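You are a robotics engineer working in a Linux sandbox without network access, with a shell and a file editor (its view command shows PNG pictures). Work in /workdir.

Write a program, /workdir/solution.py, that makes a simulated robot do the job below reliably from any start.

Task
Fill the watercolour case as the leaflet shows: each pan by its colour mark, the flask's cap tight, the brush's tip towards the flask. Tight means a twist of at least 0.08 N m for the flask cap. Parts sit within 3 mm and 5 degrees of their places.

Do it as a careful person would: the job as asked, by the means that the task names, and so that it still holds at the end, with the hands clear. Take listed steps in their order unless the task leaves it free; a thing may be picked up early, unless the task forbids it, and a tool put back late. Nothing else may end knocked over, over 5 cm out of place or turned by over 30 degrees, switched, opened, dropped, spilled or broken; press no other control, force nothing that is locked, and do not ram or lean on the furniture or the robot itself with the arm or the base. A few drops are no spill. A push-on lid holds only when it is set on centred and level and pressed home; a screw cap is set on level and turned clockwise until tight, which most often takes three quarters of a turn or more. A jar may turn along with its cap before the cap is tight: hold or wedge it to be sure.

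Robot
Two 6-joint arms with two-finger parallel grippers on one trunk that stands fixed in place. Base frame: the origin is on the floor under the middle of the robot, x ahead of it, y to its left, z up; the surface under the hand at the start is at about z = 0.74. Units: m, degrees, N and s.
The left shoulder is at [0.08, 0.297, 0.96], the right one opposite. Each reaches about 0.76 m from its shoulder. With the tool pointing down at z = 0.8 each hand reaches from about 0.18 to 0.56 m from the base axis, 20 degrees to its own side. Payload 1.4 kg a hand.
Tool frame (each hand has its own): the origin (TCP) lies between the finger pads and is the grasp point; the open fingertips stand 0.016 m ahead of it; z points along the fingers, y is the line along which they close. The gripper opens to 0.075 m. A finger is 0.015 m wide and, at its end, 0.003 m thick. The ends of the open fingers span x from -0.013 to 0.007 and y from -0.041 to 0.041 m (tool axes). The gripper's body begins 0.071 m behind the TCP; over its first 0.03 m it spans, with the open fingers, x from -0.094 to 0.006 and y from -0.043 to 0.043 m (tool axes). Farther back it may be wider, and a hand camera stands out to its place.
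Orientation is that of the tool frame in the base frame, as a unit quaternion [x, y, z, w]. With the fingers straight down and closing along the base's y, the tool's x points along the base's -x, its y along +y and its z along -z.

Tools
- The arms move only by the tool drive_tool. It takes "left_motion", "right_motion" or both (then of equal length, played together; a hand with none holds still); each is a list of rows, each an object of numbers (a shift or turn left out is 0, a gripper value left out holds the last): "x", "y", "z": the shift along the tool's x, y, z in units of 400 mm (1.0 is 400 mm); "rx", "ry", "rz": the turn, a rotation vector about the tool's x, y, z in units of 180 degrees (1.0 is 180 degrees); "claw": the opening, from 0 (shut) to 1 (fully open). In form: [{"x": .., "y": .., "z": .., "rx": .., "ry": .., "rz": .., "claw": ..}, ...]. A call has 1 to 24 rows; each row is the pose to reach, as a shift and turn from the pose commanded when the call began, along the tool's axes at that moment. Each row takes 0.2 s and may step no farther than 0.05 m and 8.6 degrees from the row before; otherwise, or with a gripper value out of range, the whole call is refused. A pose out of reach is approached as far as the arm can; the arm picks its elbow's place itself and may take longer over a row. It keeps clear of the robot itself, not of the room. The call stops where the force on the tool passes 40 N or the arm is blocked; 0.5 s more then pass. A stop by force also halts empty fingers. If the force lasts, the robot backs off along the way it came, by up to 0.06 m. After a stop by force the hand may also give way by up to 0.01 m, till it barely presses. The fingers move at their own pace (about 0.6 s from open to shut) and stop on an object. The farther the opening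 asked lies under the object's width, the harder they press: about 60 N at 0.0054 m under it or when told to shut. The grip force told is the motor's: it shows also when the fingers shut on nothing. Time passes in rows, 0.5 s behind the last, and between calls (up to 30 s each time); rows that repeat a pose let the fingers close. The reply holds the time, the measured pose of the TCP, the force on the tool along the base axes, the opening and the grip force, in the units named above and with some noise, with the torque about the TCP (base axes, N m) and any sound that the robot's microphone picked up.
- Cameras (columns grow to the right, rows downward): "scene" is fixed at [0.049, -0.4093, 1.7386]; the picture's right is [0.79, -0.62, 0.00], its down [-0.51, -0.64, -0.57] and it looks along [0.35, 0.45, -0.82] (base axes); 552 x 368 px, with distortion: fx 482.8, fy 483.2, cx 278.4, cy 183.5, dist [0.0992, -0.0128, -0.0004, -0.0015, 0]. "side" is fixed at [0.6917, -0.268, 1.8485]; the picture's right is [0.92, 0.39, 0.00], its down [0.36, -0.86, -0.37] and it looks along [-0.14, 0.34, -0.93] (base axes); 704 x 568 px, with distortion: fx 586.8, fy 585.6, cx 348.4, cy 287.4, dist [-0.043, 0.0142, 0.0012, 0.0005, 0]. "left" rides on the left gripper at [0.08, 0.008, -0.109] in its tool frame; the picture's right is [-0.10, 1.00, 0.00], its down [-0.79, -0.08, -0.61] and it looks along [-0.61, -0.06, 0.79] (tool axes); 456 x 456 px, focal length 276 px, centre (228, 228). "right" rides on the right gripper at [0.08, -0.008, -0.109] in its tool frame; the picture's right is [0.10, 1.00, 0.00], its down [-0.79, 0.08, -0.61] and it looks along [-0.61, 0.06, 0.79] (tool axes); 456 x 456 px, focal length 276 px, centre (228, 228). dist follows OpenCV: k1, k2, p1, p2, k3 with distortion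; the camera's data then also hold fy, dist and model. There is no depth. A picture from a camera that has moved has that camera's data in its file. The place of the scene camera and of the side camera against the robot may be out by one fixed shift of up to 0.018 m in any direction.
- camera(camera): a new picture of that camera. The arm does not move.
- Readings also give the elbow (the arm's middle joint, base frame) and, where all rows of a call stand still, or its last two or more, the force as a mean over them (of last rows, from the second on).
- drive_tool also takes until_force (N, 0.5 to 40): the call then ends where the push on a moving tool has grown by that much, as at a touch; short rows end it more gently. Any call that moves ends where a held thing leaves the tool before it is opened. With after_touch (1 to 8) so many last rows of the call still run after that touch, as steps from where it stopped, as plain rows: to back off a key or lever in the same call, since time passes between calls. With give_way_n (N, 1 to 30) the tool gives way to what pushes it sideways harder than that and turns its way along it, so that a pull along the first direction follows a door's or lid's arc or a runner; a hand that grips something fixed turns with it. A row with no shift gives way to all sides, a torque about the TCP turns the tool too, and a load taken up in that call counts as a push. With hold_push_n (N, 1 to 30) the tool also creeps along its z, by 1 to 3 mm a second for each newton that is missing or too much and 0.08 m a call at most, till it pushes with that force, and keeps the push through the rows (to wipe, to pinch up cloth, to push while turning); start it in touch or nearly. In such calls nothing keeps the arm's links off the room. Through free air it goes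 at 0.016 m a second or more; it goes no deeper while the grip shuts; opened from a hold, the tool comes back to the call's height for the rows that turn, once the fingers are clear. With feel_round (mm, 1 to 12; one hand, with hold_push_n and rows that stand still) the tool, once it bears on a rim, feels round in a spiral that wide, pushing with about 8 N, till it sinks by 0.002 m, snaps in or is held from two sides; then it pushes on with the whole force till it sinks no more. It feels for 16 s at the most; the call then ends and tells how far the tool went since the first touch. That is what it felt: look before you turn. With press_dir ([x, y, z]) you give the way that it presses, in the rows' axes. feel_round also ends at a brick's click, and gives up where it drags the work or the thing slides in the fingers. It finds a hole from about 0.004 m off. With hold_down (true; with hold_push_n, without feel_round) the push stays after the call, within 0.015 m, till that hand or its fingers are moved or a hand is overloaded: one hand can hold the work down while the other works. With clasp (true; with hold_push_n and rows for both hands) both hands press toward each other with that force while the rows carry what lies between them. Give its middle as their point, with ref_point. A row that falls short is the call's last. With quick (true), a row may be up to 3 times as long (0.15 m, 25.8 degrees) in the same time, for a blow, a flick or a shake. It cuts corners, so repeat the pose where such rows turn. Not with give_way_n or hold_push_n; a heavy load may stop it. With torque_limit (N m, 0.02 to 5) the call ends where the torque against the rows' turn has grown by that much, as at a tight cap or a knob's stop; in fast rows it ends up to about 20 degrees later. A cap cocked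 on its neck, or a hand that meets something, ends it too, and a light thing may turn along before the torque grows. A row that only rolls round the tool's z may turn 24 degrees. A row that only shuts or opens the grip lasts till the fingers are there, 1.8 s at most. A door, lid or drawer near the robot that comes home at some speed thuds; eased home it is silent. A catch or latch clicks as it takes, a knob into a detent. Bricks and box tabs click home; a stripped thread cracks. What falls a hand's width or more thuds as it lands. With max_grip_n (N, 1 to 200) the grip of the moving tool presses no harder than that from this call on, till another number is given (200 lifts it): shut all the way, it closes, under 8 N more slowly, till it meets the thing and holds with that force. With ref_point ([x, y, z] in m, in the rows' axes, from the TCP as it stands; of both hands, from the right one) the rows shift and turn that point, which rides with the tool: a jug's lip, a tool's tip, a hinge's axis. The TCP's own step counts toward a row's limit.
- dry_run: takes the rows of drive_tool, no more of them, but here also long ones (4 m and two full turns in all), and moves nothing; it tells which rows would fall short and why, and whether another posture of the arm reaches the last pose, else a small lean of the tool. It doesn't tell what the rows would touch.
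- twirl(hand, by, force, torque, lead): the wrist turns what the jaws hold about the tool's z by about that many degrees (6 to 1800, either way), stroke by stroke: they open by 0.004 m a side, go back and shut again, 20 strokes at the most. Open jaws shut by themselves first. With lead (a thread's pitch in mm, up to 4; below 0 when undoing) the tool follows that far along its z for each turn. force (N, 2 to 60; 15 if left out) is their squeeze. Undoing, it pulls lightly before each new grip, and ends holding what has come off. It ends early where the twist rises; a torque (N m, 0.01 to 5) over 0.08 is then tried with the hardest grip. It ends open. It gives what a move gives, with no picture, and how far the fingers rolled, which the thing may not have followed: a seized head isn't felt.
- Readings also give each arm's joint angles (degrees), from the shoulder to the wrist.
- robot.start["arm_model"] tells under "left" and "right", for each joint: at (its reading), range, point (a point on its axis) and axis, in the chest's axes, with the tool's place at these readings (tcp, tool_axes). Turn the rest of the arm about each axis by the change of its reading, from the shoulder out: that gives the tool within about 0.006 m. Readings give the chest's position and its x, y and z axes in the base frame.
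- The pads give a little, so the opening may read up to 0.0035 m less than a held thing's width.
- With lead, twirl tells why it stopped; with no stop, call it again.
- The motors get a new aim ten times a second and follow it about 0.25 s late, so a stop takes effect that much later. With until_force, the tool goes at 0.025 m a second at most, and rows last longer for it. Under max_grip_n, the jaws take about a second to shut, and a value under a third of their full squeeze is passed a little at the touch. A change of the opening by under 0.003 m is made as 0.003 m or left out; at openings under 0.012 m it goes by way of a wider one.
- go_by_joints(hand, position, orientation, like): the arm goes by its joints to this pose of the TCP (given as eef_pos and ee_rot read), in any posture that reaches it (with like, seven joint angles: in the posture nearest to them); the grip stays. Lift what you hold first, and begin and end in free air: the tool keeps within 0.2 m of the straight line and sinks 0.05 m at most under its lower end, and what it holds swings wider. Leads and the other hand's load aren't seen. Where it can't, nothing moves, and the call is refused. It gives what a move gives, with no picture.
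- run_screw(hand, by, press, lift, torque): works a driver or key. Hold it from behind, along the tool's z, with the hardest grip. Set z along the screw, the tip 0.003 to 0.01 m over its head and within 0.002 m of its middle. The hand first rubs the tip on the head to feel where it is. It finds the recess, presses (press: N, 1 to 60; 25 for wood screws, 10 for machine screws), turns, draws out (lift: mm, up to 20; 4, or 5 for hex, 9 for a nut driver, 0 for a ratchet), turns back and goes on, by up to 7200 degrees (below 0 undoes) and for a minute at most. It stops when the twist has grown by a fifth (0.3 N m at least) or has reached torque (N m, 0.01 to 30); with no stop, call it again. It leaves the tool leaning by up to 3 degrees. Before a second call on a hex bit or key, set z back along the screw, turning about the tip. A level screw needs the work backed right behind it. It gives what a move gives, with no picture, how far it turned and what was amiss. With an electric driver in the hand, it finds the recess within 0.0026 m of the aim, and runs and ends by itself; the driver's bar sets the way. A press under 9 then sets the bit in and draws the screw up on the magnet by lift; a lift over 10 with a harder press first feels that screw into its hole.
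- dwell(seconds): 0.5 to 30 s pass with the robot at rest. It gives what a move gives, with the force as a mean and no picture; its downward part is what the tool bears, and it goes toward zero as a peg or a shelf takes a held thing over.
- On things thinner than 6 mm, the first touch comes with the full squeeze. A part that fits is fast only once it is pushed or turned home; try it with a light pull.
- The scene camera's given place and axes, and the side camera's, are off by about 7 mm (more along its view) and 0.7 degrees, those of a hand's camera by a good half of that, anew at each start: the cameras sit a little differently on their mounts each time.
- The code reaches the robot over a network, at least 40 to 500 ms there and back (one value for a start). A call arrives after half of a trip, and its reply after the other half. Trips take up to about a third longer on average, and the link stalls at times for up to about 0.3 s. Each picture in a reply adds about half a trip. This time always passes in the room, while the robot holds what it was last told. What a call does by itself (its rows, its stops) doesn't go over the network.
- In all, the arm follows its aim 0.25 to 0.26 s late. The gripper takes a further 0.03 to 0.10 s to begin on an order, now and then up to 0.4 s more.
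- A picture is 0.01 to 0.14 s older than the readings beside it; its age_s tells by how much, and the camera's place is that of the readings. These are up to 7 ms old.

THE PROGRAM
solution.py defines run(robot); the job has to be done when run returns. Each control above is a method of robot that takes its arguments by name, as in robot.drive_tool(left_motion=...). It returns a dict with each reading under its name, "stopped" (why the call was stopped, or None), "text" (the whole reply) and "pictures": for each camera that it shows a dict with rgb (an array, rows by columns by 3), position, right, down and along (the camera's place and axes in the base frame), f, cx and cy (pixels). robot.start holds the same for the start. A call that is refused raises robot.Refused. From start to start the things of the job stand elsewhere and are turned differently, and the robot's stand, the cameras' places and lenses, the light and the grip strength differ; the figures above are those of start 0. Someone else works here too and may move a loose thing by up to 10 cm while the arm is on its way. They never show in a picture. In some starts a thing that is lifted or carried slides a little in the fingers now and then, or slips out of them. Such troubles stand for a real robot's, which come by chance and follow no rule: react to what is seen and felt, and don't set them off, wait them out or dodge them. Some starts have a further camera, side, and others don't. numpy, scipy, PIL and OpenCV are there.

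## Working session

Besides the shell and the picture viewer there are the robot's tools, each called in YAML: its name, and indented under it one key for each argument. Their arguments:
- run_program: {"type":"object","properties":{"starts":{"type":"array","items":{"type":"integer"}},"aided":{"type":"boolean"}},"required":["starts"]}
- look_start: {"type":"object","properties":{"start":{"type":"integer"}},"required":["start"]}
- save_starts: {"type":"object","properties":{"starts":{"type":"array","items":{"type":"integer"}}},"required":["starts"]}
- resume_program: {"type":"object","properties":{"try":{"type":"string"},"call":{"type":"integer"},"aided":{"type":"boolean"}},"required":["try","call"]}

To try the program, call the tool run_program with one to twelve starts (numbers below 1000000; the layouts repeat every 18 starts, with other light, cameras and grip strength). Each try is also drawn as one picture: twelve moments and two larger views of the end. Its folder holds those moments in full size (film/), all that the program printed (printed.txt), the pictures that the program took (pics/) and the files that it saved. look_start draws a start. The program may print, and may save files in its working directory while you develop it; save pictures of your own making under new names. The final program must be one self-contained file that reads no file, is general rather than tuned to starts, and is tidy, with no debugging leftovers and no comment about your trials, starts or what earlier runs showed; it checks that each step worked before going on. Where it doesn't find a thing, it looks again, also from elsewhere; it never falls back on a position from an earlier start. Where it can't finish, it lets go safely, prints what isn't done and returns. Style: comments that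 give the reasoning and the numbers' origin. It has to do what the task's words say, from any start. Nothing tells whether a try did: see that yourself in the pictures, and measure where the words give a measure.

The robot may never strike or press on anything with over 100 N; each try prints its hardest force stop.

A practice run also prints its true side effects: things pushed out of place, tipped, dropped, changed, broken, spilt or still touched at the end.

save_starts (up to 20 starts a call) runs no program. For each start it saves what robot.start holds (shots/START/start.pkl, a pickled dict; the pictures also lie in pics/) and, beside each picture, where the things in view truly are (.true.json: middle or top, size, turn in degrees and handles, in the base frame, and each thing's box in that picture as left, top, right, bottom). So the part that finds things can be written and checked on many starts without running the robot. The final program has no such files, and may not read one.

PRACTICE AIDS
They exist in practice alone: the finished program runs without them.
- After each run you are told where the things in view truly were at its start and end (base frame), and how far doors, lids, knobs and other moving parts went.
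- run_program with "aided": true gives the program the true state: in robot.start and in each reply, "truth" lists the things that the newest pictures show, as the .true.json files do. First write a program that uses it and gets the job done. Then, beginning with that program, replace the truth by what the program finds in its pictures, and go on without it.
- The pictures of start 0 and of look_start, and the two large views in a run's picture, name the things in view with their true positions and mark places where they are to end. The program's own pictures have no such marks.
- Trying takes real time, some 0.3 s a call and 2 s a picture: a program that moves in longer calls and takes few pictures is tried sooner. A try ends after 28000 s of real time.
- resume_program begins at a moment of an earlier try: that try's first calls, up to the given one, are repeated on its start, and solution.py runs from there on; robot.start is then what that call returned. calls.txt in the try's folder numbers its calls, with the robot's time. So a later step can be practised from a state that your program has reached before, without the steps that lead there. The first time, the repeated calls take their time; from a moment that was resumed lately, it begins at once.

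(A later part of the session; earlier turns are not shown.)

```bash
cd /workdir; mkdir -p dev; cat > dev/a.py <<'E'
import pickle,json,glob,numpy as np,cv2
for i in range(18):
    s=pickle.load(open(f'shots/{i}/start.pkl','rb'))
    print(i,[(c,p['rgb'].shape[:2],np.round(p['position'],2).tolist(),round(p['f'])) for c,p in s['pictures'].items() if c in('scene','side')], s['left_eef_pos'],s['right_eef_pos'],s['chest position'])
    th={}
    for f in glob.glob(f'shots/{i}/pics/*.true.json'):
        for t in json.load(open(f))['things']:
            th[(t['name'],tuple(t['centre']))]=t
    for k in sorted(th):
        t=th[k]; print('   ',t['name'],t['centre'],t['size'],t['yaw'],t['foot_top_z'], {a:b for a,b in t.items() if a not in('name','centre','size','yaw','foot_top_z','box','tilt')} or '')
E
python3 dev/a.py; python3 -c "import cv2,scipy,numpy;print(cv2.__version__,scipy.__version__,numpy.__version__)"; python3 -c "import matplotlib"; python3 -c "import mujoco"
```

```text
0 [('scene', (368, 552), [0.05, -0.41, 1.74], 483), ('side', (568, 704), [0.69, -0.27, 1.85], 587)] [0.297, 0.2625, 0.9584] [0.2944, -0.4112, 0.9549] [-0.0, 0.0003, 0.9598]
    flask cap [0.622, -0.259, 0.747] [0.029, 0.029, 0.014] 102.0 [0.74, 0.754] 
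    paint pan [0.343, 0.266, 0.747] [0.021, 0.032, 0.015] -132.0 [0.74, 0.755] 
    paint pan [0.38, 0.209, 0.747] [0.021, 0.032, 0.015] 167.0 [0.74, 0.755] 
    paint pan [0.399, -0.229, 0.747] [0.021, 0.032, 0.015] 82.0 [0.74, 0.755] 
    paint pan [0.415, -0.031, 0.747] [0.021, 0.032, 0.015] 119.0 [0.74, 0.755] 
    paint pan [0.43, -0.175, 0.747] [0.021, 0.032, 0.015] -92.0 [0.74, 0.755] 
    paint pan [0.449, 0.323, 0.747] [0.021, 0.032, 0.015] 117.0 [0.74, 0.755] 
    paint pan [0.479, 0.376, 0.747] [0.021, 0.032, 0.015] 111.0 [0.74, 0.755] 
    paint pan [0.485, -0.216, 0.747] [0.021, 0.032, 0.015] 139.0 [0.74, 0.755] 
    pan insert [0.685, 0.38, 0.751] [0.16, 0.108, 0.022] -135.0 [0.74, 0.762] 
    wash brush [0.641, -0.135, 0.757] [0.155, 0.01, 0.01] -53.0 [0.752, 0.762] 
    water flask [0.551, -0.118, 0.764] [0.032, 0.032, 0.048] 71.0 [0.74, 0.788] 
    watercolour case [0.559, 0.084, 0.752] [0.25, 0.17, 0.024] -81.0 [0.74, 0.764] 
1 [('scene', (368, 552), [0.21, 0.9, 1.75], 483), ('side', (568, 704), [0.74, 0.0, 1.75], 641)] [0.2583, 0.085, 1.0151] [0.2606, -0.0835, 0.9966] [0.0002, -0.0, 0.9598]
    flask cap [0.543, -0.251, 0.747] [0.029, 0.029, 0.014] 139.0 [0.74, 0.754] 
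    paint pan [0.269, -0.209, 0.747] [0.021, 0.032, 0.015] -127.0 [0.74, 0.755] 
    paint pan [0.336, 0.085, 0.747] [0.021, 0.032, 0.015] 123.0 [0.74, 0.755] 
    paint pan [0.359, -0.128, 0.747] [0.021, 0.032, 0.015] 23.0 [0.74, 0.755] 
    paint pan [0.368, -0.392, 0.747] [0.021, 0.032, 0.015] -49.0 [0.74, 0.755] 
    paint pan [0.377, 0.028, 0.747] [0.021, 0.032, 0.015] -114.0 [0.74, 0.755] 
    paint pan [0.381, -0.251, 0.747] [0.021, 0.032, 0.015] -66.0 [0.74, 0.755] 
    paint pan [0.423, 0.279, 0.747] [0.021, 0.032, 0.015] -160.0 [0.74, 0.755] 
    paint pan [0.434, 0.413, 0.747] [0.021, 0.032, 0.015] 128.0 [0.74, 0.755] 
    pan insert [0.536, 0.179, 0.751] [0.16, 0.108, 0.022] 88.0 [0.74, 0.762] 
    wash brush [0.614, -0.29, 0.757] [0.155, 0.01, 0.01] -73.0 [0.752, 0.762] 
    water flask [0.476, -0.241, 0.764] [0.032, 0.032, 0.048] -91.0 [0.74, 0.788] 
    watercolour case [0.503, -0.053, 0.752] [0.25, 0.17, 0.024] -90.0 [0.74, 0.764] 
2 [('scene', (368, 552), [0.17, 0.65, 1.44], 483), ('side', (568, 704), [0.37, 0.14, 1.85], 575)] [0.2656, 0.0596, 0.96] [0.3329, -0.2117, 0.9829] [-0.0001, -0.0001, 0.9599]
    flask cap [0.546, -0.422, 0.747] [0.029, 0.029, 0.014] 16.0 [0.74, 0.754] 
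    paint pan [0.389, -0.007, 0.747] [0.021, 0.032, 0.015] 66.0 [0.74, 0.755] 
    paint pan [0.434, -0.282, 0.747] [0.021, 0.032, 0.015] -96.0 [0.74, 0.755] 
    paint pan [0.434, -0.117, 0.747] [0.021, 0.032, 0.015] 0.0 [0.74, 0.755] 
    paint pan [0.457, 0.125, 0.747] [0.021, 0.032, 0.015] 175.0 [0.74, 0.755] 
    paint pan [0.504, -0.489, 0.747] [0.021, 0.032, 0.015] 92.0 [0.74, 0.755] 
    paint pan [0.514, -0.215, 0.747] [0.021, 0.032, 0.015] -25.0 [0.74, 0.755] 
    paint pan [0.562, 0.121, 0.747] [0.021, 0.032, 0.015] -52.0 [0.74, 0.755] 
    paint pan [0.564, -0.294, 0.747] [0.021, 0.032, 0.015] -110.0 [0.74, 0.755] 
    pan insert [0.726, 0.266, 0.751] [0.16, 0.108, 0.022] -176.0 [0.74, 0.762] 
    wash brush [0.77, -0.344, 0.757] [0.155, 0.01, 0.01] -116.0 [0.752, 0.762] 
    water flask [0.656, -0.284, 0.764] [0.032, 0.032, 0.048] 94.0 [0.74, 0.788] 
    watercolour case [0.708, -0.102, 0.752] [0.25, 0.17, 0.024] 19.0 [0.74, 0.764] 
3 [('scene', (368, 552), [0.48, -0.7, 1.47], 483), ('side', (568, 704), [0.79, 0.04, 1.81], 556)] [0.2985, 0.2586, 1.0032] [0.2717, -0.0317, 0.9586] [-0.0001, 0.0001, 0.96]
    brush rest [0.611, -0.171, 0.748] [0.09, 0.032, 0.016] -89.0 [0.74, 0.756] 
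    flask cap [0.481, -0.216, 0.747] [0.029, 0.029, 0.014] -125.0 [0.74, 0.754] 
    paint pan [0.272, -0.194, 0.747] [0.021, 0.032, 0.015] 137.0 [0.74, 0.755] 
    paint pan [0.288, 0.124, 0.747] [0.021, 0.032, 0.015] -71.0 [0.74, 0.755] 
    paint pan [0.288, 0.206, 0.747] [0.021, 0.032, 0.015] 151.0 [0.74, 0.755] 
    paint pan [0.339, -0.136, 0.747] [0.021, 0.032, 0.015] -5.0 [0.74, 0.755] 
    paint pan [0.354, 0.263, 0.747] [0.021, 0.032, 0.015] -146.0 [0.74, 0.755] 
    paint pan [0.376, -0.032, 0.747] [0.021, 0.032, 0.015] 5.0 [0.74, 0.755] 
    paint pan [0.442, 0.402, 0.747] [0.021, 0.032, 0.015] -19.0 [0.74, 0.755] 
    paint pan [0.45, -0.159, 0.747] [0.021, 0.032, 0.015] -109.0 [0.74, 0.755] 
    pan insert [0.745, 0.333, 0.751] [0.16, 0.108, 0.022] 168.0 [0.74, 0.762] 
    wash brush [0.611, -0.18, 0.757] [0.155, 0.01, 0.01] -89.0 [0.752, 0.762] 
    water flask [0.455, -0.078, 0.764] [0.032, 0.032, 0.048] 100.0 [0.74, 0.788] 
    watercolour case [0.524, 0.094, 0.752] [0.25, 0.17, 0.024] -94.0 [0.74, 0.764] 
4 [('scene', (368, 552), [0.22, 0.61, 1.57], 442), ('side', (568, 704), [0.1, 0.07, 2.15], 727)] [0.276, 0.4477, 0.9584] [0.2508, -0.4825, 0.9585] [0.0, 0.0002, 0.96]
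    flask cap [0.577, -0.371, 0.747] [0.029, 0.029, 0.014] 7.0 [0.74, 0.754] 
    paint pan [0.288, -0.217, 0.747] [0.021, 0.032, 0.015] -106.0 [0.74, 0.755] 
    paint pan [0.341, 0.013, 0.747] [0.021, 0.032, 0.015] -25.0 [0.74, 0.755] 
    paint pan [0.413, -0.275, 0.747] [0.021, 0.032, 0.015] -150.0 [0.74, 0.755] 
    paint pan [0.46, 0.119, 0.747] [0.021, 0.032, 0.015] 86.0 [0.74, 0.755] 
    paint pan [0.478, -0.415, 0.747] [0.021, 0.032, 0.015] 21.0 [0.74, 0.755] 
    paint pan [0.528, 0.388, 0.747] [0.021, 0.032, 0.015] -19.0 [0.74, 0.755] 
    paint pan [0.549, 0.107, 0.747] [0.021, 0.032, 0.015] 98.0 [0.74, 0.755] 
    paint pan [0.577, -0.235, 0.747] [0.021, 0.032, 0.015] -59.0 [0.74, 0.755] 
    pan insert [0.675, 0.167, 0.751] [0.16, 0.108, 0.022] 8.0 [0.74, 0.762] 
    wash brush [0.723, -0.348, 0.757] [0.155, 0.01, 0.01] -71.0 [0.752, 0.762] 
    water flask [0.48, -0.292, 0.764] [0.032, 0.032, 0.048] -72.0 [0.74, 0.788] 
    watercolour case [0.594, -0.059, 0.752] [0.25, 0.17, 0.024] -8.0 [0.74, 0.764] 
5 [('scene', (368, 552), [0.3, -0.71, 1.59], 373), ('side', (568, 704), [0.17, -0.05, 1.81], 498)] [0.347, 0.1846, 0.9588] [0.2654, -0.4613, 0.9563] [0.0002, 0.0, 0.96]
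    flask cap [0.511, -0.353, 0.747] [0.029, 0.029, 0.014] -21.0 [0.74, 0.754] 
    paint pan [0.323, 0.123, 0.747] [0.021, 0.032, 0.015] -91.0 [0.74, 0.755] 
    paint pan [0.335, 0.264, 0.747] [0.021, 0.032, 0.015] -139.0 [0.74, 0.755] 
    paint pan [0.346, -0.254, 0.747] [0.021, 0.032, 0.015] -88.0 [0.74, 0.755] 
    paint pan [0.395, -0.422, 0.747] [0.021, 0.032, 0.015] 31.0 [0.74, 0.755] 
    paint pan [0.407, 0.224, 0.747] [0.021, 0.032, 0.015] 170.0 [0.74, 0.755] 
    paint pan [0.461, 0.165, 0.747] [0.021, 0.032, 0.015] 120.0 [0.74, 0.755] 
    paint pan [0.476, -0.263, 0.747] [0.021, 0.032, 0.015] -66.0 [0.74, 0.755] 
    paint pan [0.541, -0.244, 0.747] [0.021, 0.032, 0.015] -90.0 [0.74, 0.755] 
    pan insert [0.588, 0.141, 0.751] [0.16, 0.108, 0.022] 169.0 [0.74, 0.762] 
    wash brush [0.671, -0.235, 0.757] [0.155, 0.01, 0.01] -79.0 [0.752, 0.762] 
    water flask [0.599, -0.305, 0.764] [0.032, 0.032, 0.048] -74.0 [0.74, 0.788] 
    watercolour case [0.49, -0.08, 0.752] [0.25, 0.17, 0.024] -90.0 [0.74, 0.764] 
6 [('scene', (368, 552), [-0.02, 0.69, 1.39], 446), ('side', (568, 704), [0.31, -0.09, 1.84], 628)] [0.3103, 0.2418, 0.9591] [0.2921, -0.4176, 0.9572] [-0.0001, -0.0001, 0.9599]
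    brush rest [0.631, -0.231, 0.748] [0.09, 0.032, 0.016] -73.0 [0.74, 0.756] 
    flask cap [0.421, -0.176, 0.747] [0.029, 0.029, 0.014] -55.0 [0.74, 0.754] 
    paint pan [0.324, -0.192, 0.747] [0.021, 0.032, 0.015] -2.0 [0.74, 0.755] 
    paint pan [0.342, 0.298, 0.747] [0.021, 0.032, 0.015] -121.0 [0.74, 0.755] 
    paint pan [0.346, -0.111, 0.747] [0.021, 0.032, 0.015] 44.0 [0.74, 0.755] 
    paint pan [0.352, 0.223, 0.747] [0.021, 0.032, 0.015] -86.0 [0.74, 0.755] 
    paint pan [0.433, 0.037, 0.747] [0.021, 0.032, 0.015] -1.0 [0.74, 0.755] 
    paint pan [0.443, 0.164, 0.747] [0.021, 0.032, 0.015] -164.0 [0.74, 0.755] 
    paint pan [0.462, 0.476, 0.747] [0.021, 0.032, 0.015] 97.0 [0.74, 0.755] 
    paint pan [0.521, -0.241, 0.747] [0.021, 0.032, 0.015] -132.0 [0.74, 0.755] 
    pan insert [0.637, 0.35, 0.751] [0.16, 0.108, 0.022] 110.0 [0.74, 0.762] 
    wash brush [0.633, -0.239, 0.757] [0.155, 0.01, 0.01] -73.0 [0.752, 0.762] 
    water flask [0.489, -0.109, 0.764] [0.032, 0.032, 0.048] 150.0 [0.74, 0.788] 
    watercolour case [0.642, 0.05, 0.752] [0.25, 0.17, 0.024] 161.0 [0.74, 0.764] 
7 [('scene', (368, 552), [0.77, 0.82, 1.86], 483), ('side', (568, 704), [0.33, -0.02, 1.84], 576)] [0.2897, 0.1675, 1.0258] [0.2851, -0.4273, 0.9557] [-0.0, 0.0002, 0.9602]
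    flask cap [0.451, -0.15, 0.747] [0.029, 0.029, 0.014] -125.0 [0.74, 0.754] 
    paint pan [0.332, 0.251, 0.747] [0.021, 0.032, 0.015] -71.0 [0.74, 0.755] 
    paint pan [0.354, -0.092, 0.747] [0.021, 0.032, 0.015] -130.0 [0.74, 0.755] 
    paint pan [0.36, -0.225, 0.747] [0.021, 0.032, 0.015] 143.0 [0.74, 0.755] 
    paint pan [0.42, 0.178, 0.747] [0.021, 0.032, 0.015] 45.0 [0.74, 0.755] 
    paint pan [0.421, -0.246, 0.747] [0.021, 0.032, 0.015] 171.0 [0.74, 0.755] 
    paint pan [0.427, -0.09, 0.747] [0.021, 0.032, 0.015] 90.0 [0.74, 0.755] 
    paint pan [0.454, 0.282, 0.747] [0.021, 0.032, 0.015] -77.0 [0.74, 0.755] 
    paint pan [0.49, 0.176, 0.747] [0.021, 0.032, 0.015] 9.0 [0.74, 0.755] 
    pan insert [0.679, 0.322, 0.751] [0.16, 0.108, 0.022] 92.0 [0.74, 0.762] 
    wash brush [0.659, -0.245, 0.757] [0.155, 0.01, 0.01] -92.0 [0.752, 0.762] 
    water flask [0.541, -0.161, 0.764] [0.032, 0.032, 0.048] 57.0 [0.74, 0.788] 
    watercolour case [0.605, 0.009, 0.752] [0.25, 0.17, 0.024] 163.0 [0.74, 0.764] 
8 [('scene', (368, 552), [0.35, -0.91, 1.6], 388), ('side', (568, 704), [0.28, -0.38, 1.89], 606)] [0.3218, 0.0877, 0.9587] [0.3301, -0.2153, 0.9585] [0.0, 0.0002, 0.9599]
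    brush rest [0.59, -0.356, 0.748] [0.09, 0.032, 0.016] -90.0 [0.74, 0.756] 
    flask cap [0.44, -0.477, 0.747] [0.029, 0.029, 0.014] -30.0 [0.74, 0.754] 
    paint pan [0.281, -0.341, 0.747] [0.021, 0.032, 0.015] -146.0 [0.74, 0.755] 
    paint pan [0.289, 0.002, 0.747] [0.021, 0.032, 0.015] 130.0 [0.74, 0.755] 
    paint pan [0.3, 0.088, 0.747] [0.021, 0.032, 0.015] 168.0 [0.74, 0.755] 
    paint pan [0.328, -0.428, 0.747] [0.021, 0.032, 0.015] 134.0 [0.74, 0.755] 
    paint pan [0.388, 0.036, 0.747] [0.021, 0.032, 0.015] -1.0 [0.74, 0.755] 
    paint pan [0.446, -0.574, 0.747] [0.021, 0.032, 0.015] 64.0 [0.74, 0.755] 
    paint pan [0.462, -0.419, 0.747] [0.021, 0.032, 0.015] -94.0 [0.74, 0.755] 
    paint pan [0.502, 0.111, 0.747] [0.021, 0.032, 0.015] 136.0 [0.74, 0.755] 
    pan insert [0.691, 0.159, 0.751] [0.16, 0.108, 0.022] -179.0 [0.74, 0.762] 
    wash brush [0.59, -0.364, 0.757] [0.155, 0.01, 0.01] -90.0 [0.752, 0.762] 
    water flask [0.517, -0.325, 0.764] [0.032, 0.032, 0.048] -145.0 [0.74, 0.788] 
    watercolour case [0.471, -0.151, 0.752] [0.25, 0.17, 0.024] -86.0 [0.74, 0.764] 
9 [('scene', (368, 552), [0.17, 0.78, 1.89], 483), ('side', (568, 704), [0.31, -0.32, 1.76], 563)] [0.3599, 0.3044, 0.9588] [0.2961, -0.4097, 0.957] [0.0002, -0.0, 0.9599]
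    flask cap [0.538, -0.225, 0.747] [0.029, 0.029, 0.014] 153.0 [0.74, 0.754] 
    paint pan [0.296, -0.289, 0.747] [0.021, 0.032, 0.015] -30.0 [0.74, 0.755] 
    paint pan [0.345, 0.266, 0.747] [0.021, 0.032, 0.015] 86.0 [0.74, 0.755] 
    paint pan [0.348, 0.358, 0.747] [0.021, 0.032, 0.015] -5.0 [0.74, 0.755] 
    paint pan [0.382, 0.04, 0.747] [0.021, 0.032, 0.015] -83.0 [0.74, 0.755] 
    paint pan [0.391, -0.184, 0.747] [0.021, 0.032, 0.015] -122.0 [0.74, 0.755] 
    paint pan [0.404, 0.281, 0.747] [0.021, 0.032, 0.015] -16.0 [0.74, 0.755] 
    paint pan [0.414, -0.245, 0.747] [0.021, 0.032, 0.015] -23.0 [0.74, 0.755] 
    paint pan [0.463, 0.42, 0.747] [0.021, 0.032, 0.015] 20.0 [0.74, 0.755] 
    pan insert [0.591, 0.251, 0.751] [0.16, 0.108, 0.022] -12.0 [0.74, 0.762] 
    wash brush [0.663, -0.202, 0.757] [0.155, 0.01, 0.01] -119.0 [0.752, 0.762] 
    water flask [0.55, -0.147, 0.764] [0.032, 0.032, 0.048] 170.0 [0.74, 0.788] 
    watercolour case [0.6, 0.014, 0.752] [0.25, 0.17, 0.024] -19.0 [0.74, 0.764] 
10 [('scene', (368, 552), [0.04, -1.38, 1.89], 483), ('side', (568, 704), [0.06, -0.45, 2.08], 727)] [0.3245, 0.0795, 0.9605] [0.3012, -0.1425, 0.9594] [0.0002, 0.0002, 0.9601]
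    brush rest [0.598, -0.339, 0.748] [0.09, 0.032, 0.016] -113.0 [0.74, 0.756] 
    flask cap [0.492, -0.398, 0.747] [0.029, 0.029, 0.014] -79.0 [0.74, 0.754] 
    paint pan [0.245, 0.094, 0.747] [0.021, 0.032, 0.015] 97.0 [0.74, 0.755] 
    paint pan [0.323, 0.244, 0.747] [0.021, 0.032, 0.015] -74.0 [0.74, 0.755] 
    paint pan [0.344, -0.226, 0.747] [0.021, 0.032, 0.015] -67.0 [0.74, 0.755] 
    paint pan [0.382, -0.287, 0.747] [0.021, 0.032, 0.015] 57.0 [0.74, 0.755] 
    paint pan [0.404, 0.092, 0.747] [0.021, 0.032, 0.015] -146.0 [0.74, 0.755] 
    paint pan [0.417, -0.349, 0.747] [0.021, 0.032, 0.015] -140.0 [0.74, 0.755] 
    paint pan [0.441, -0.281, 0.747] [0.021, 0.032, 0.015] 32.0 [0.74, 0.755] 
    paint pan [0.459, 0.122, 0.747] [0.021, 0.032, 0.015] -81.0 [0.74, 0.755] 
    pan insert [0.599, 0.159, 0.751] [0.16, 0.108, 0.022] -108.0 [0.74, 0.762] 
    wash brush [0.595, -0.346, 0.757] [0.155, 0.01, 0.01] -113.0 [0.752, 0.762] 
    water flask [0.519, -0.294, 0.764] [0.032, 0.032, 0.048] -100.0 [0.74, 0.788] 
    watercolour case [0.533, -0.101, 0.752] [0.25, 0.17, 0.024] -19.0 [0.74, 0.764] 
11 [('scene', (368, 552), [0.28, 0.51, 1.68], 483), ('side', (568, 704), [0.13, -0.32, 2.15], 727)] [0.3137, 0.1133, 0.9602] [0.2658, -0.4621, 0.9578] [0.0, 0.0002, 0.9601]
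    flask cap [0.543, -0.334, 0.747] [0.029, 0.029, 0.014] 8.0 [0.74, 0.754] 
    paint pan [0.331, -0.203, 0.747] [0.021, 0.032, 0.015] -7.0 [0.74, 0.755] 
    paint pan [0.333, 0.141, 0.747] [0.021, 0.032, 0.015] 118.0 [0.74, 0.755] 
    paint pan [0.411, 0.108, 0.747] [0.021, 0.032, 0.015] 59.0 [0.74, 0.755] 
    paint pan [0.482, 0.32, 0.747] [0.021, 0.032, 0.015] -1.0 [0.74, 0.755] 
    paint pan [0.49, 0.167, 0.747] [0.021, 0.032, 0.015] -59.0 [0.74, 0.755] 
    paint pan [0.499, -0.389, 0.747] [0.021, 0.032, 0.015] -30.0 [0.74, 0.755] 
    paint pan [0.506, -0.268, 0.747] [0.021, 0.032, 0.015] 163.0 [0.74, 0.755] 
    paint pan [0.628, -0.213, 0.747] [0.021, 0.032, 0.015] -78.0 [0.74, 0.755] 
    pan insert [0.626, 0.294, 0.751] [0.16, 0.108, 0.022] -105.0 [0.74, 0.762] 
    wash brush [0.668, -0.31, 0.757] [0.155, 0.01, 0.01] -126.0 [0.752, 0.762] 
    water flask [0.569, -0.264, 0.764] [0.032, 0.032, 0.048] 34.0 [0.74, 0.788] 
    watercolour case [0.601, -0.021, 0.752] [0.25, 0.17, 0.024] 147.0 [0.74, 0.764] 
12 [('scene', (368, 552), [0.37, -0.55, 1.61], 363), ('side', (568, 704), [0.72, 0.01, 1.76], 559)] [0.3166, 0.2376, 0.9597] [0.2884, -0.4199, 0.9579] [-0.0001, -0.0001, 0.9601]
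    flask cap [0.562, -0.307, 0.747] [0.029, 0.029, 0.014] -80.0 [0.74, 0.754] 
    paint pan [0.33, 0.382, 0.747] [0.021, 0.032, 0.015] -53.0 [0.74, 0.755] 
    paint pan [0.362, -0.142, 0.747] [0.021, 0.032, 0.015] -146.0 [0.74, 0.755] 
    paint pan [0.363, 0.297, 0.747] [0.021, 0.032, 0.015] 29.0 [0.74, 0.755] 
    paint pan [0.412, -0.207, 0.747] [0.021, 0.032, 0.015] 110.0 [0.74, 0.755] 
    paint pan [0.432, 0.153, 0.747] [0.021, 0.032, 0.015] 125.0 [0.74, 0.755] 
    paint pan [0.441, -0.316, 0.747] [0.021, 0.032, 0.015] 160.0 [0.74, 0.755] 
    paint pan [0.484, 0.366, 0.747] [0.021, 0.032, 0.015] -102.0 [0.74, 0.755] 
    paint pan [0.541, -0.201, 0.747] [0.021, 0.032, 0.015] -59.0 [0.74, 0.755] 
    pan insert [0.592, 0.222, 0.751] [0.16, 0.108, 0.022] 0.0 [0.74, 0.762] 
    wash brush [0.615, -0.193, 0.757] [0.155, 0.01, 0.01] -63.0 [0.752, 0.762] 
    water flask [0.493, -0.115, 0.764] [0.032, 0.032, 0.048] -83.0 [0.74, 0.788] 
    watercolour case [0.528, 0.024, 0.752] [0.25, 0.17, 0.024] 6.0 [0.74, 0.764] 
13 [('scene', (368, 552), [0.72, 0.51, 1.56], 433), ('side', (568, 704), [0.36, -0.3, 1.76], 576)] [0.3101, 0.1273, 0.9596] [0.3444, -0.1886, 0.9594] [-0.0001, -0.0003, 0.96]
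    brush rest [0.697, -0.273, 0.748] [0.09, 0.032, 0.016] -75.0 [0.74, 0.756] 
    flask cap [0.441, -0.26, 0.747] [0.029, 0.029, 0.014] 115.0 [0.74, 0.754] 
    paint pan [0.275, -0.239, 0.747] [0.021, 0.032, 0.015] 90.0 [0.74, 0.755] 
    paint pan [0.301, 0.192, 0.747] [0.021, 0.032, 0.015] 30.0 [0.74, 0.755] 
    paint pan [0.314, -0.335, 0.747] [0.021, 0.032, 0.015] 30.0 [0.74, 0.755] 
    paint pan [0.349, -0.028, 0.747] [0.021, 0.032, 0.015] -135.0 [0.74, 0.755] 
    paint pan [0.429, -0.339, 0.747] [0.021, 0.032, 0.015] -90.0 [0.74, 0.755] 
    paint pan [0.479, 0.249, 0.747] [0.021, 0.032, 0.015] 41.0 [0.74, 0.755] 
    paint pan [0.529, 0.045, 0.747] [0.021, 0.032, 0.015] -1.0 [0.74, 0.755] 
    paint pan [0.537, -0.31, 0.747] [0.021, 0.032, 0.015] 51.0 [0.74, 0.755] 
    pan insert [0.639, 0.163, 0.751] [0.16, 0.108, 0.022] -85.0 [0.74, 0.762] 
    wash brush [0.699, -0.281, 0.757] [0.155, 0.01, 0.01] -75.0 [0.752, 0.762] 
    water flask [0.597, -0.28, 0.764] [0.032, 0.032, 0.048] 146.0 [0.74, 0.788] 
    watercolour case [0.59, -0.098, 0.752] [0.25, 0.17, 0.024] 178.0 [0.74, 0.764] 
14 [('scene', (368, 552), [0.75, 0.55, 1.68], 365), ('side', (568, 704), [0.1, -0.27, 2.16], 727)] [0.2791, 0.1863, 1.0236] [0.3205, -0.0971, 0.96] [-0.0001, 0.0001, 0.9601]
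    brush rest [0.629, -0.184, 0.748] [0.09, 0.032, 0.016] -111.0 [0.74, 0.756] 
    flask cap [0.393, -0.139, 0.747] [0.029, 0.029, 0.014] -54.0 [0.74, 0.754] 
    paint pan [0.274, 0.104, 0.747] [0.021, 0.032, 0.015] -109.0 [0.74, 0.755] 
    paint pan [0.312, 0.17, 0.747] [0.021, 0.032, 0.015] -47.0 [0.74, 0.755] 
    paint pan [0.373, -0.033, 0.747] [0.021, 0.032, 0.015] -75.0 [0.74, 0.755] 
    paint pan [0.397, 0.34, 0.747] [0.021, 0.032, 0.015] 180.0 [0.74, 0.755] 
    paint pan [0.447, -0.172, 0.747] [0.021, 0.032, 0.015] -77.0 [0.74, 0.755] 
    paint pan [0.448, -0.333, 0.747] [0.021, 0.032, 0.015] -43.0 [0.74, 0.755] 
    paint pan [0.521, 0.255, 0.747] [0.021, 0.032, 0.015] 132.0 [0.74, 0.755] 
    paint pan [0.582, -0.37, 0.747] [0.021, 0.032, 0.015] -93.0 [0.74, 0.755] 
    pan insert [0.568, 0.425, 0.751] [0.16, 0.108, 0.022] -153.0 [0.74, 0.762] 
    wash brush [0.626, -0.192, 0.757] [0.155, 0.01, 0.01] -111.0 [0.752, 0.762] 
    water flask [0.514, -0.112, 0.764] [0.032, 0.032, 0.048] 125.0 [0.74, 0.788] 
    watercolour case [0.562, 0.071, 0.752] [0.25, 0.17, 0.024] -89.0 [0.74, 0.764] 
15 [('scene', (368, 552), [0.86, 0.56, 1.57], 347), ('side', (568, 704), [0.28, -0.27, 1.84], 636)] [0.2951, 0.1531, 0.9894] [0.2815, -0.4317, 0.9582] [-0.0, -0.0, 0.9601]
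    flask cap [0.429, -0.261, 0.747] [0.029, 0.029, 0.014] -82.0 [0.74, 0.754] 
    paint pan [0.254, 0.064, 0.747] [0.021, 0.032, 0.015] 118.0 [0.74, 0.755] 
    paint pan [0.308, 0.122, 0.747] [0.021, 0.032, 0.015] 122.0 [0.74, 0.755] 
    paint pan [0.316, 0.313, 0.747] [0.021, 0.032, 0.015] 31.0 [0.74, 0.755] 
    paint pan [0.323, -0.195, 0.747] [0.021, 0.032, 0.015] 37.0 [0.74, 0.755] 
    paint pan [0.333, -0.049, 0.747] [0.021, 0.032, 0.015] -171.0 [0.74, 0.755] 
    paint pan [0.362, -0.141, 0.747] [0.021, 0.032, 0.015] 104.0 [0.74, 0.755] 
    paint pan [0.463, 0.285, 0.747] [0.021, 0.032, 0.015] 113.0 [0.74, 0.755] 
    paint pan [0.548, -0.364, 0.747] [0.021, 0.032, 0.015] -152.0 [0.74, 0.755] 
    pan insert [0.602, 0.377, 0.751] [0.16, 0.108, 0.022] -89.0 [0.74, 0.762] 
    wash brush [0.611, -0.117, 0.757] [0.155, 0.01, 0.01] -122.0 [0.752, 0.762] 
    water flask [0.475, -0.087, 0.764] [0.032, 0.032, 0.048] -93.0 [0.74, 0.788] 
    watercolour case [0.546, 0.076, 0.752] [0.25, 0.17, 0.024] -171.0 [0.74, 0.764] 
16 [('scene', (368, 552), [0.15, 0.43, 1.67], 320), ('side', (568, 704), [0.14, -0.02, 2.16], 692)] [0.2783, 0.442, 1.0086] [0.2455, -0.4828, 0.9582] [-0.0002, 0.0, 0.9601]
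    flask cap [0.476, -0.412, 0.747] [0.029, 0.029, 0.014] -170.0 [0.74, 0.754] 
    paint pan [0.285, 0.05, 0.747] [0.021, 0.032, 0.015] 126.0 [0.74, 0.755] 
    paint pan [0.368, -0.434, 0.747] [0.021, 0.032, 0.015] -8.0 [0.74, 0.755] 
    paint pan [0.401, -0.166, 0.747] [0.021, 0.032, 0.015] -104.0 [0.74, 0.755] 
    paint pan [0.405, 0.217, 0.747] [0.021, 0.032, 0.015] 107.0 [0.74, 0.755] 
    paint pan [0.413, -0.339, 0.747] [0.021, 0.032, 0.015] 51.0 [0.74, 0.755] 
    paint pan [0.419, -0.481, 0.747] [0.021, 0.032, 0.015] 2.0 [0.74, 0.755] 
    paint pan [0.449, 0.124, 0.747] [0.021, 0.032, 0.015] 133.0 [0.74, 0.755] 
    paint pan [0.5, 0.184, 0.747] [0.021, 0.032, 0.015] -3.0 [0.74, 0.755] 
    pan insert [0.631, 0.133, 0.751] [0.16, 0.108, 0.022] 7.0 [0.74, 0.762] 
    wash brush [0.669, -0.31, 0.757] [0.155, 0.01, 0.01] -80.0 [0.752, 0.762] 
    water flask [0.496, -0.269, 0.764] [0.032, 0.032, 0.048] -83.0 [0.74, 0.788] 
    watercolour case [0.612, -0.115, 0.752] [0.25, 0.17, 0.024] -1.0 [0.74, 0.764] 
17 [('scene', (368, 552), [0.8, 0.47, 1.55], 398), ('side', (568, 704), [0.31, -0.24, 1.75], 541)] [0.2654, 0.2883, 0.9574] [0.3064, -0.3872, 0.9567] [-0.0001, -0.0, 0.9601]
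    flask cap [0.479, -0.084, 0.747] [0.029, 0.029, 0.014] -92.0 [0.74, 0.754] 
    paint pan [0.273, 0.257, 0.747] [0.021, 0.032, 0.015] -33.0 [0.74, 0.755] 
    paint pan [0.303, -0.23, 0.747] [0.021, 0.032, 0.015] -103.0 [0.74, 0.755] 
    paint pan [0.313, 0.093, 0.747] [0.021, 0.032, 0.015] 173.0 [0.74, 0.755] 
    paint pan [0.356, -0.159, 0.747] [0.021, 0.032, 0.015] 123.0 [0.74, 0.755] 
    paint pan [0.446, 0.413, 0.747] [0.021, 0.032, 0.015] -46.0 [0.74, 0.755] 
    paint pan [0.498, -0.164, 0.747] [0.021, 0.032, 0.015] -98.0 [0.74, 0.755] 
    paint pan [0.528, 0.356, 0.747] [0.021, 0.032, 0.015] 48.0 [0.74, 0.755] 
    paint pan [0.568, -0.252, 0.747] [0.021, 0.032, 0.015] -85.0 [0.74, 0.755] 
    pan insert [0.686, 0.134, 0.751] [0.16, 0.108, 0.022] 86.0 [0.74, 0.762] 
    wash brush [0.688, -0.116, 0.757] [0.155, 0.01, 0.01] -112.0 [0.752, 0.762] 
    water flask [0.528, -0.084, 0.764] [0.032, 0.032, 0.048] 173.0 [0.74, 0.788] 
    watercolour case [0.501, 0.108, 0.752] [0.25, 0.17, 0.024] -99.0 [0.74, 0.764] 
4.12.0 1.16.1 2.3.5Traceback (most recent call last):
  File "<string>", line 1, in <module>
    import matplotlib
ModuleNotFoundError: No module named 'matplotlib'
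```

```bash
cd /workdir; cat > dev/m.py <<'E'
import cv2,numpy as np,sys
def mont(files,out,cols=3,size=None):
    ims=[cv2.imread(f) if isinstance(f,str) else f for f in files]
    if size: ims=[cv2.resize(i,size,interpolation=cv2.INTER_AREA) for i in ims]
    h=max(i.shape[0] for i in ims); w=max(i.shape[1] for i in ims)
    rows=(len(ims)+cols-1)//cols
    M=np.zeros((rows*h,cols*w,3),np.uint8)
    for k,i in enumerate(ims):
        r,c=divmod(k,cols); M[r*h:r*h+i.shape[0],c*w:c*w+i.shape[1]]=i
    cv2.imwrite(out,M)
E
cd dev; python3 -c "
from m import *
mont([f'../shots/{i}/pics/000_scene.png' for i in range(9)],'/tmp/m1.png')
mont([f'../shots/{i}/pics/000_scene.png' for i in range(9,18)],'/tmp/m2.png')
i=cv2.imread('../shots/0/pics/000_scene.png')[0:230,330:552]
cv2.imwrite('/tmp/l.png',cv2.resize(i,None,fx=5,fy=5,interpolation=cv2.INTER_CUBIC))
"
```

```text
(no output)
```

View /tmp/m1.png

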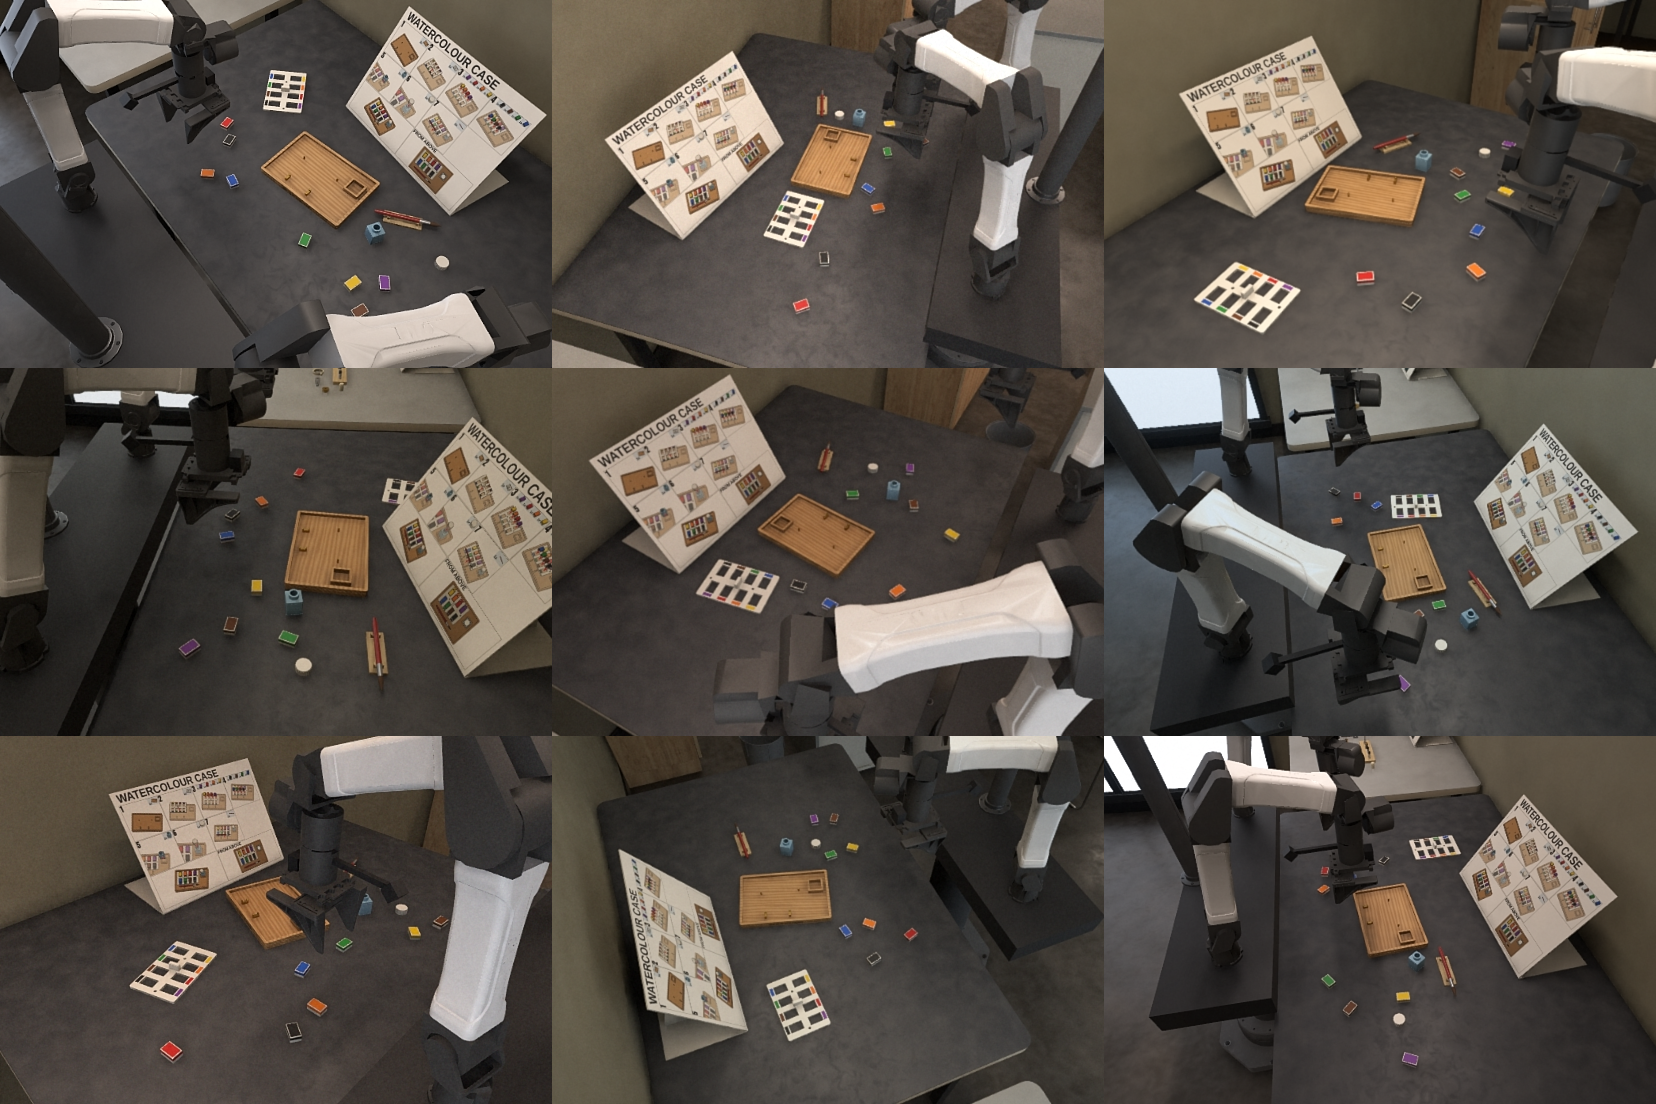

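View /tmp/l.png

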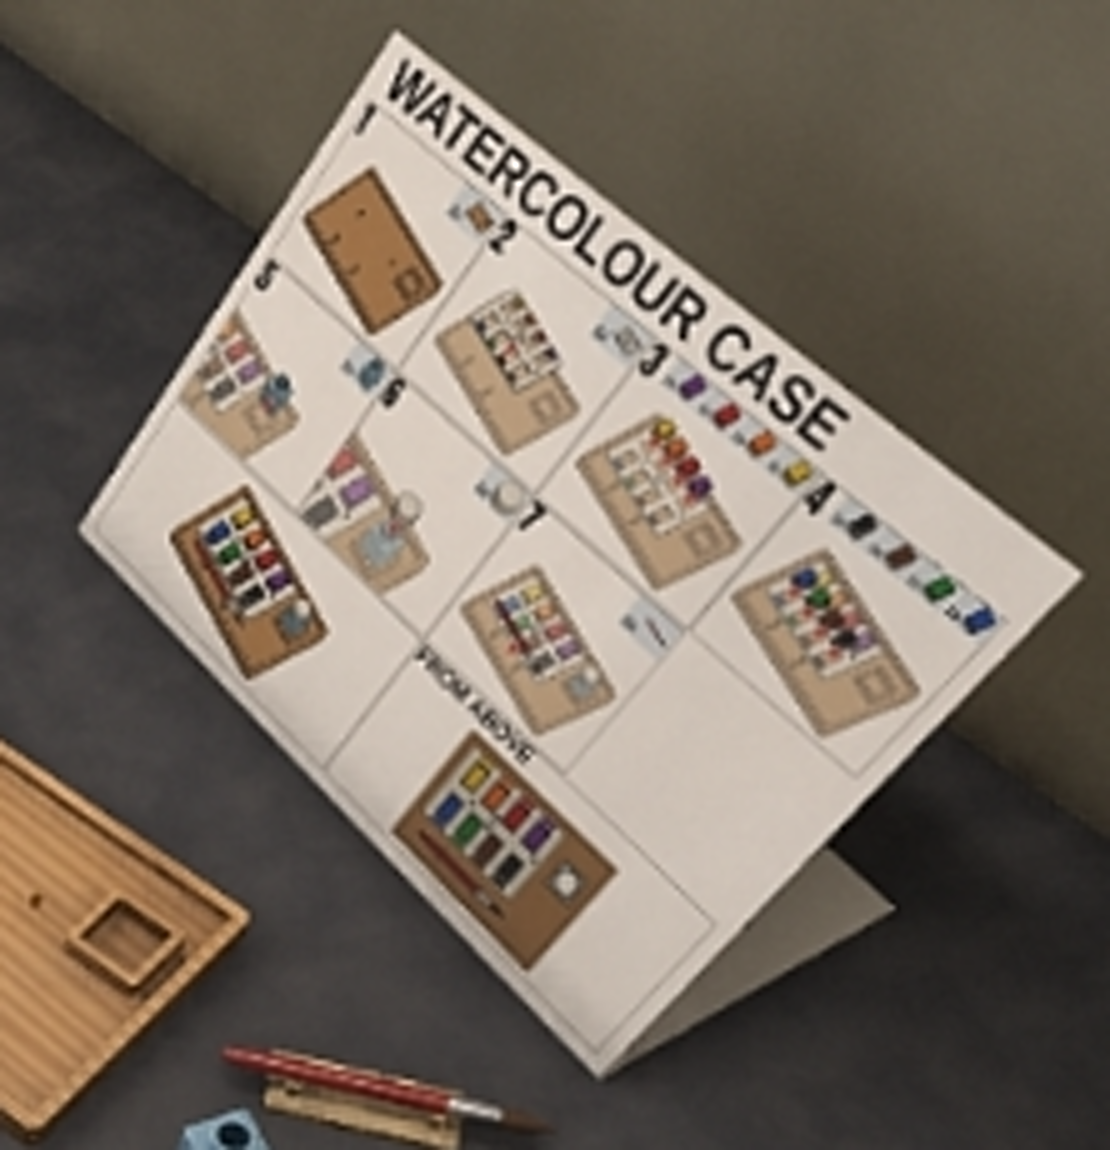

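View /tmp/m2.png

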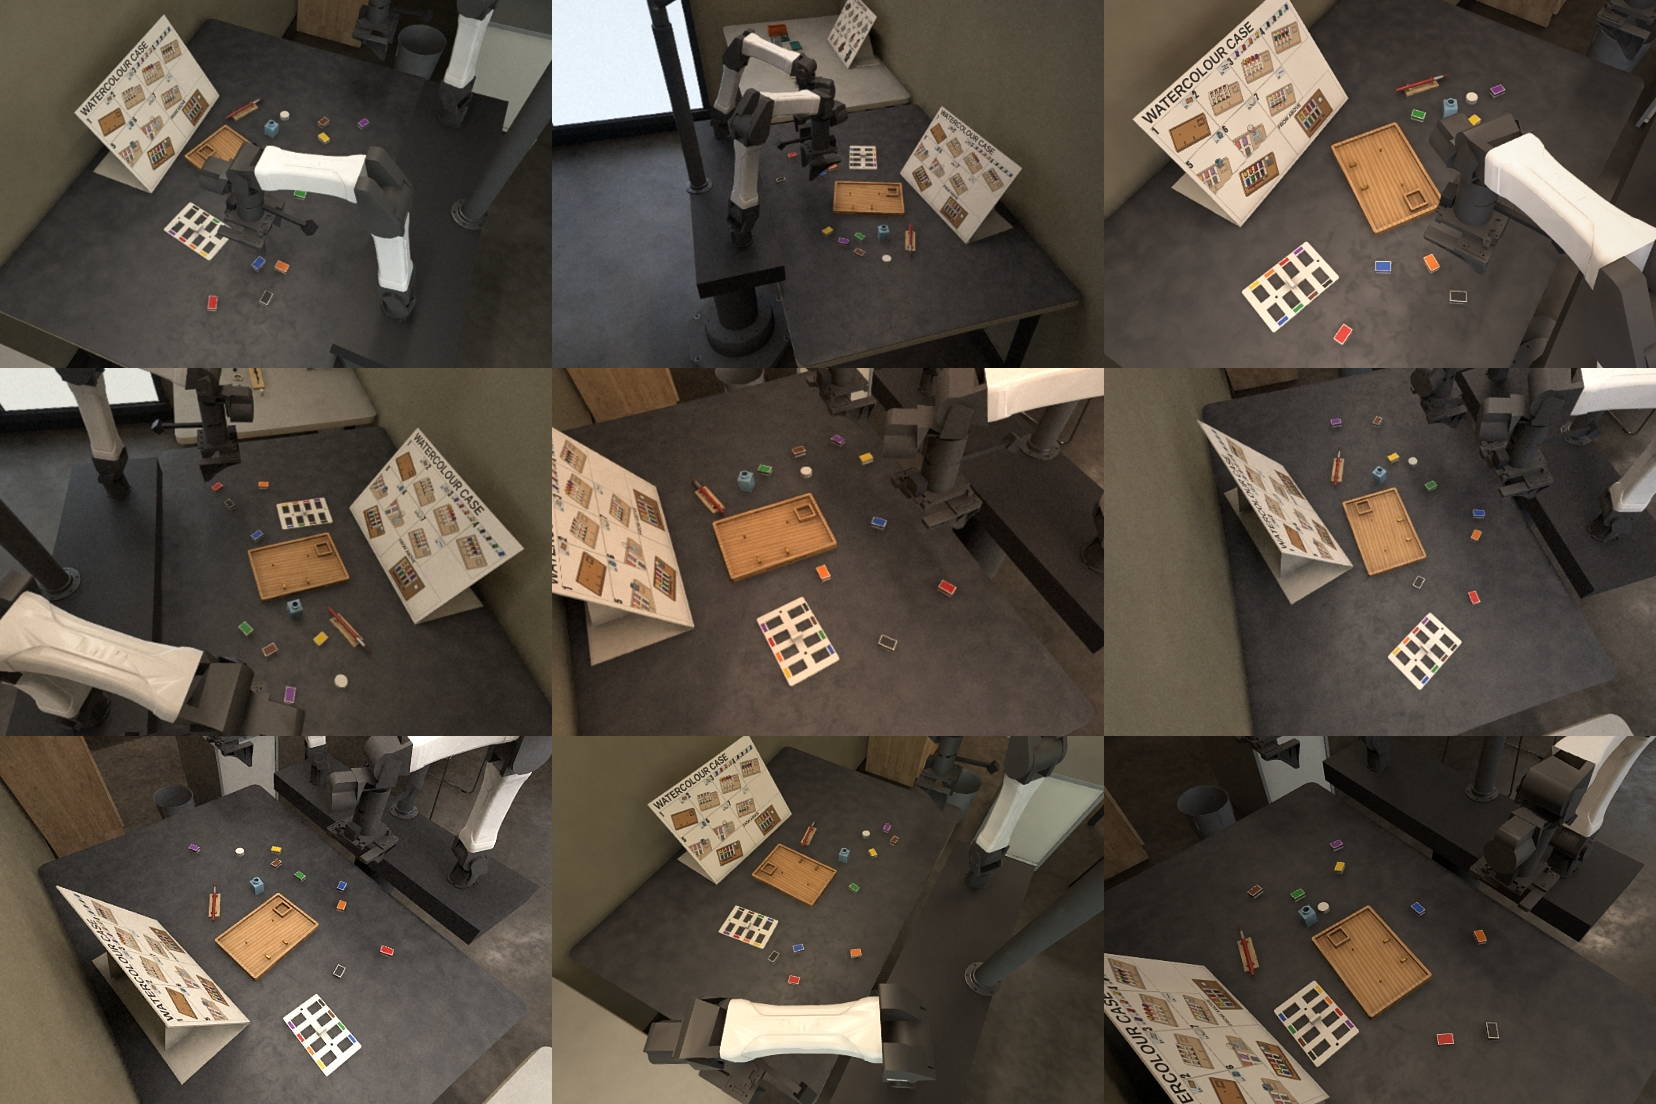

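look_start:
  start: 12

```text
t: 0.0
left_eef_pos: [0.3166, 0.2376, 0.9597]
left_ee_rot: [0.0, 1.0, 0.003, 0.003]
left_ft_force: [0.2, 0.6, 0.0]
left_moment: [-0.02, -0.04, 0.02]
left_finger_gap: 0.0749
left_finger_force: 0.1
left_joint angles: [11.9, 7.5, 0.0, 101.2, 71.1, 90.3, 11.9]
left_elbow: [0.1129, 0.2889, 1.2221]
right_eef_pos: [0.2884, -0.4199, 0.9579]
right_ee_rot: [0.002, 1.0, -0.002, -0.002]
right_ft_force: [0.0, -0.3, 0.3]
right_moment: [-0.01, -0.01, 0.03]
right_finger_gap: 0.0749
right_finger_force: 0.1
right_joint angles: [-23.6, 5.8, 0.0, 103.5, 70.7, 90.3, -23.5]
right_elbow: [0.1029, -0.3189, 1.2229]
chest position: [-0.0001, -0.0001, 0.9601]
chest axes: [[1.0, -0.0004, 0.0], [0.0004, 1.0, 0.0], [0.0, 0.0, 1.0]]
pictures: runs/002_start12/pics/000_scene.png, runs/002_start12/pics/000_right.png, runs/002_start12/pics/000_left.png, runs/002_start12/pics/000_side.png
```

```bash
cd /workdir; ls -R runs | head -30; cd dev; python3 -c "
from m import *
i=cv2.imread('../runs/002_start12/pics/000_side.png')
cv2.imwrite('/tmp/l.png',cv2.resize(i,None,fx=2,fy=2,interpolation=cv2.INTER_CUBIC))
"
```

```text
runs:
002_start12

runs/002_start12:
pics

runs/002_start12/pics:
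000_left.json
000_left.png
000_right.json
000_right.png
000_scene.json
000_scene.png
000_side.json
000_side.png
```

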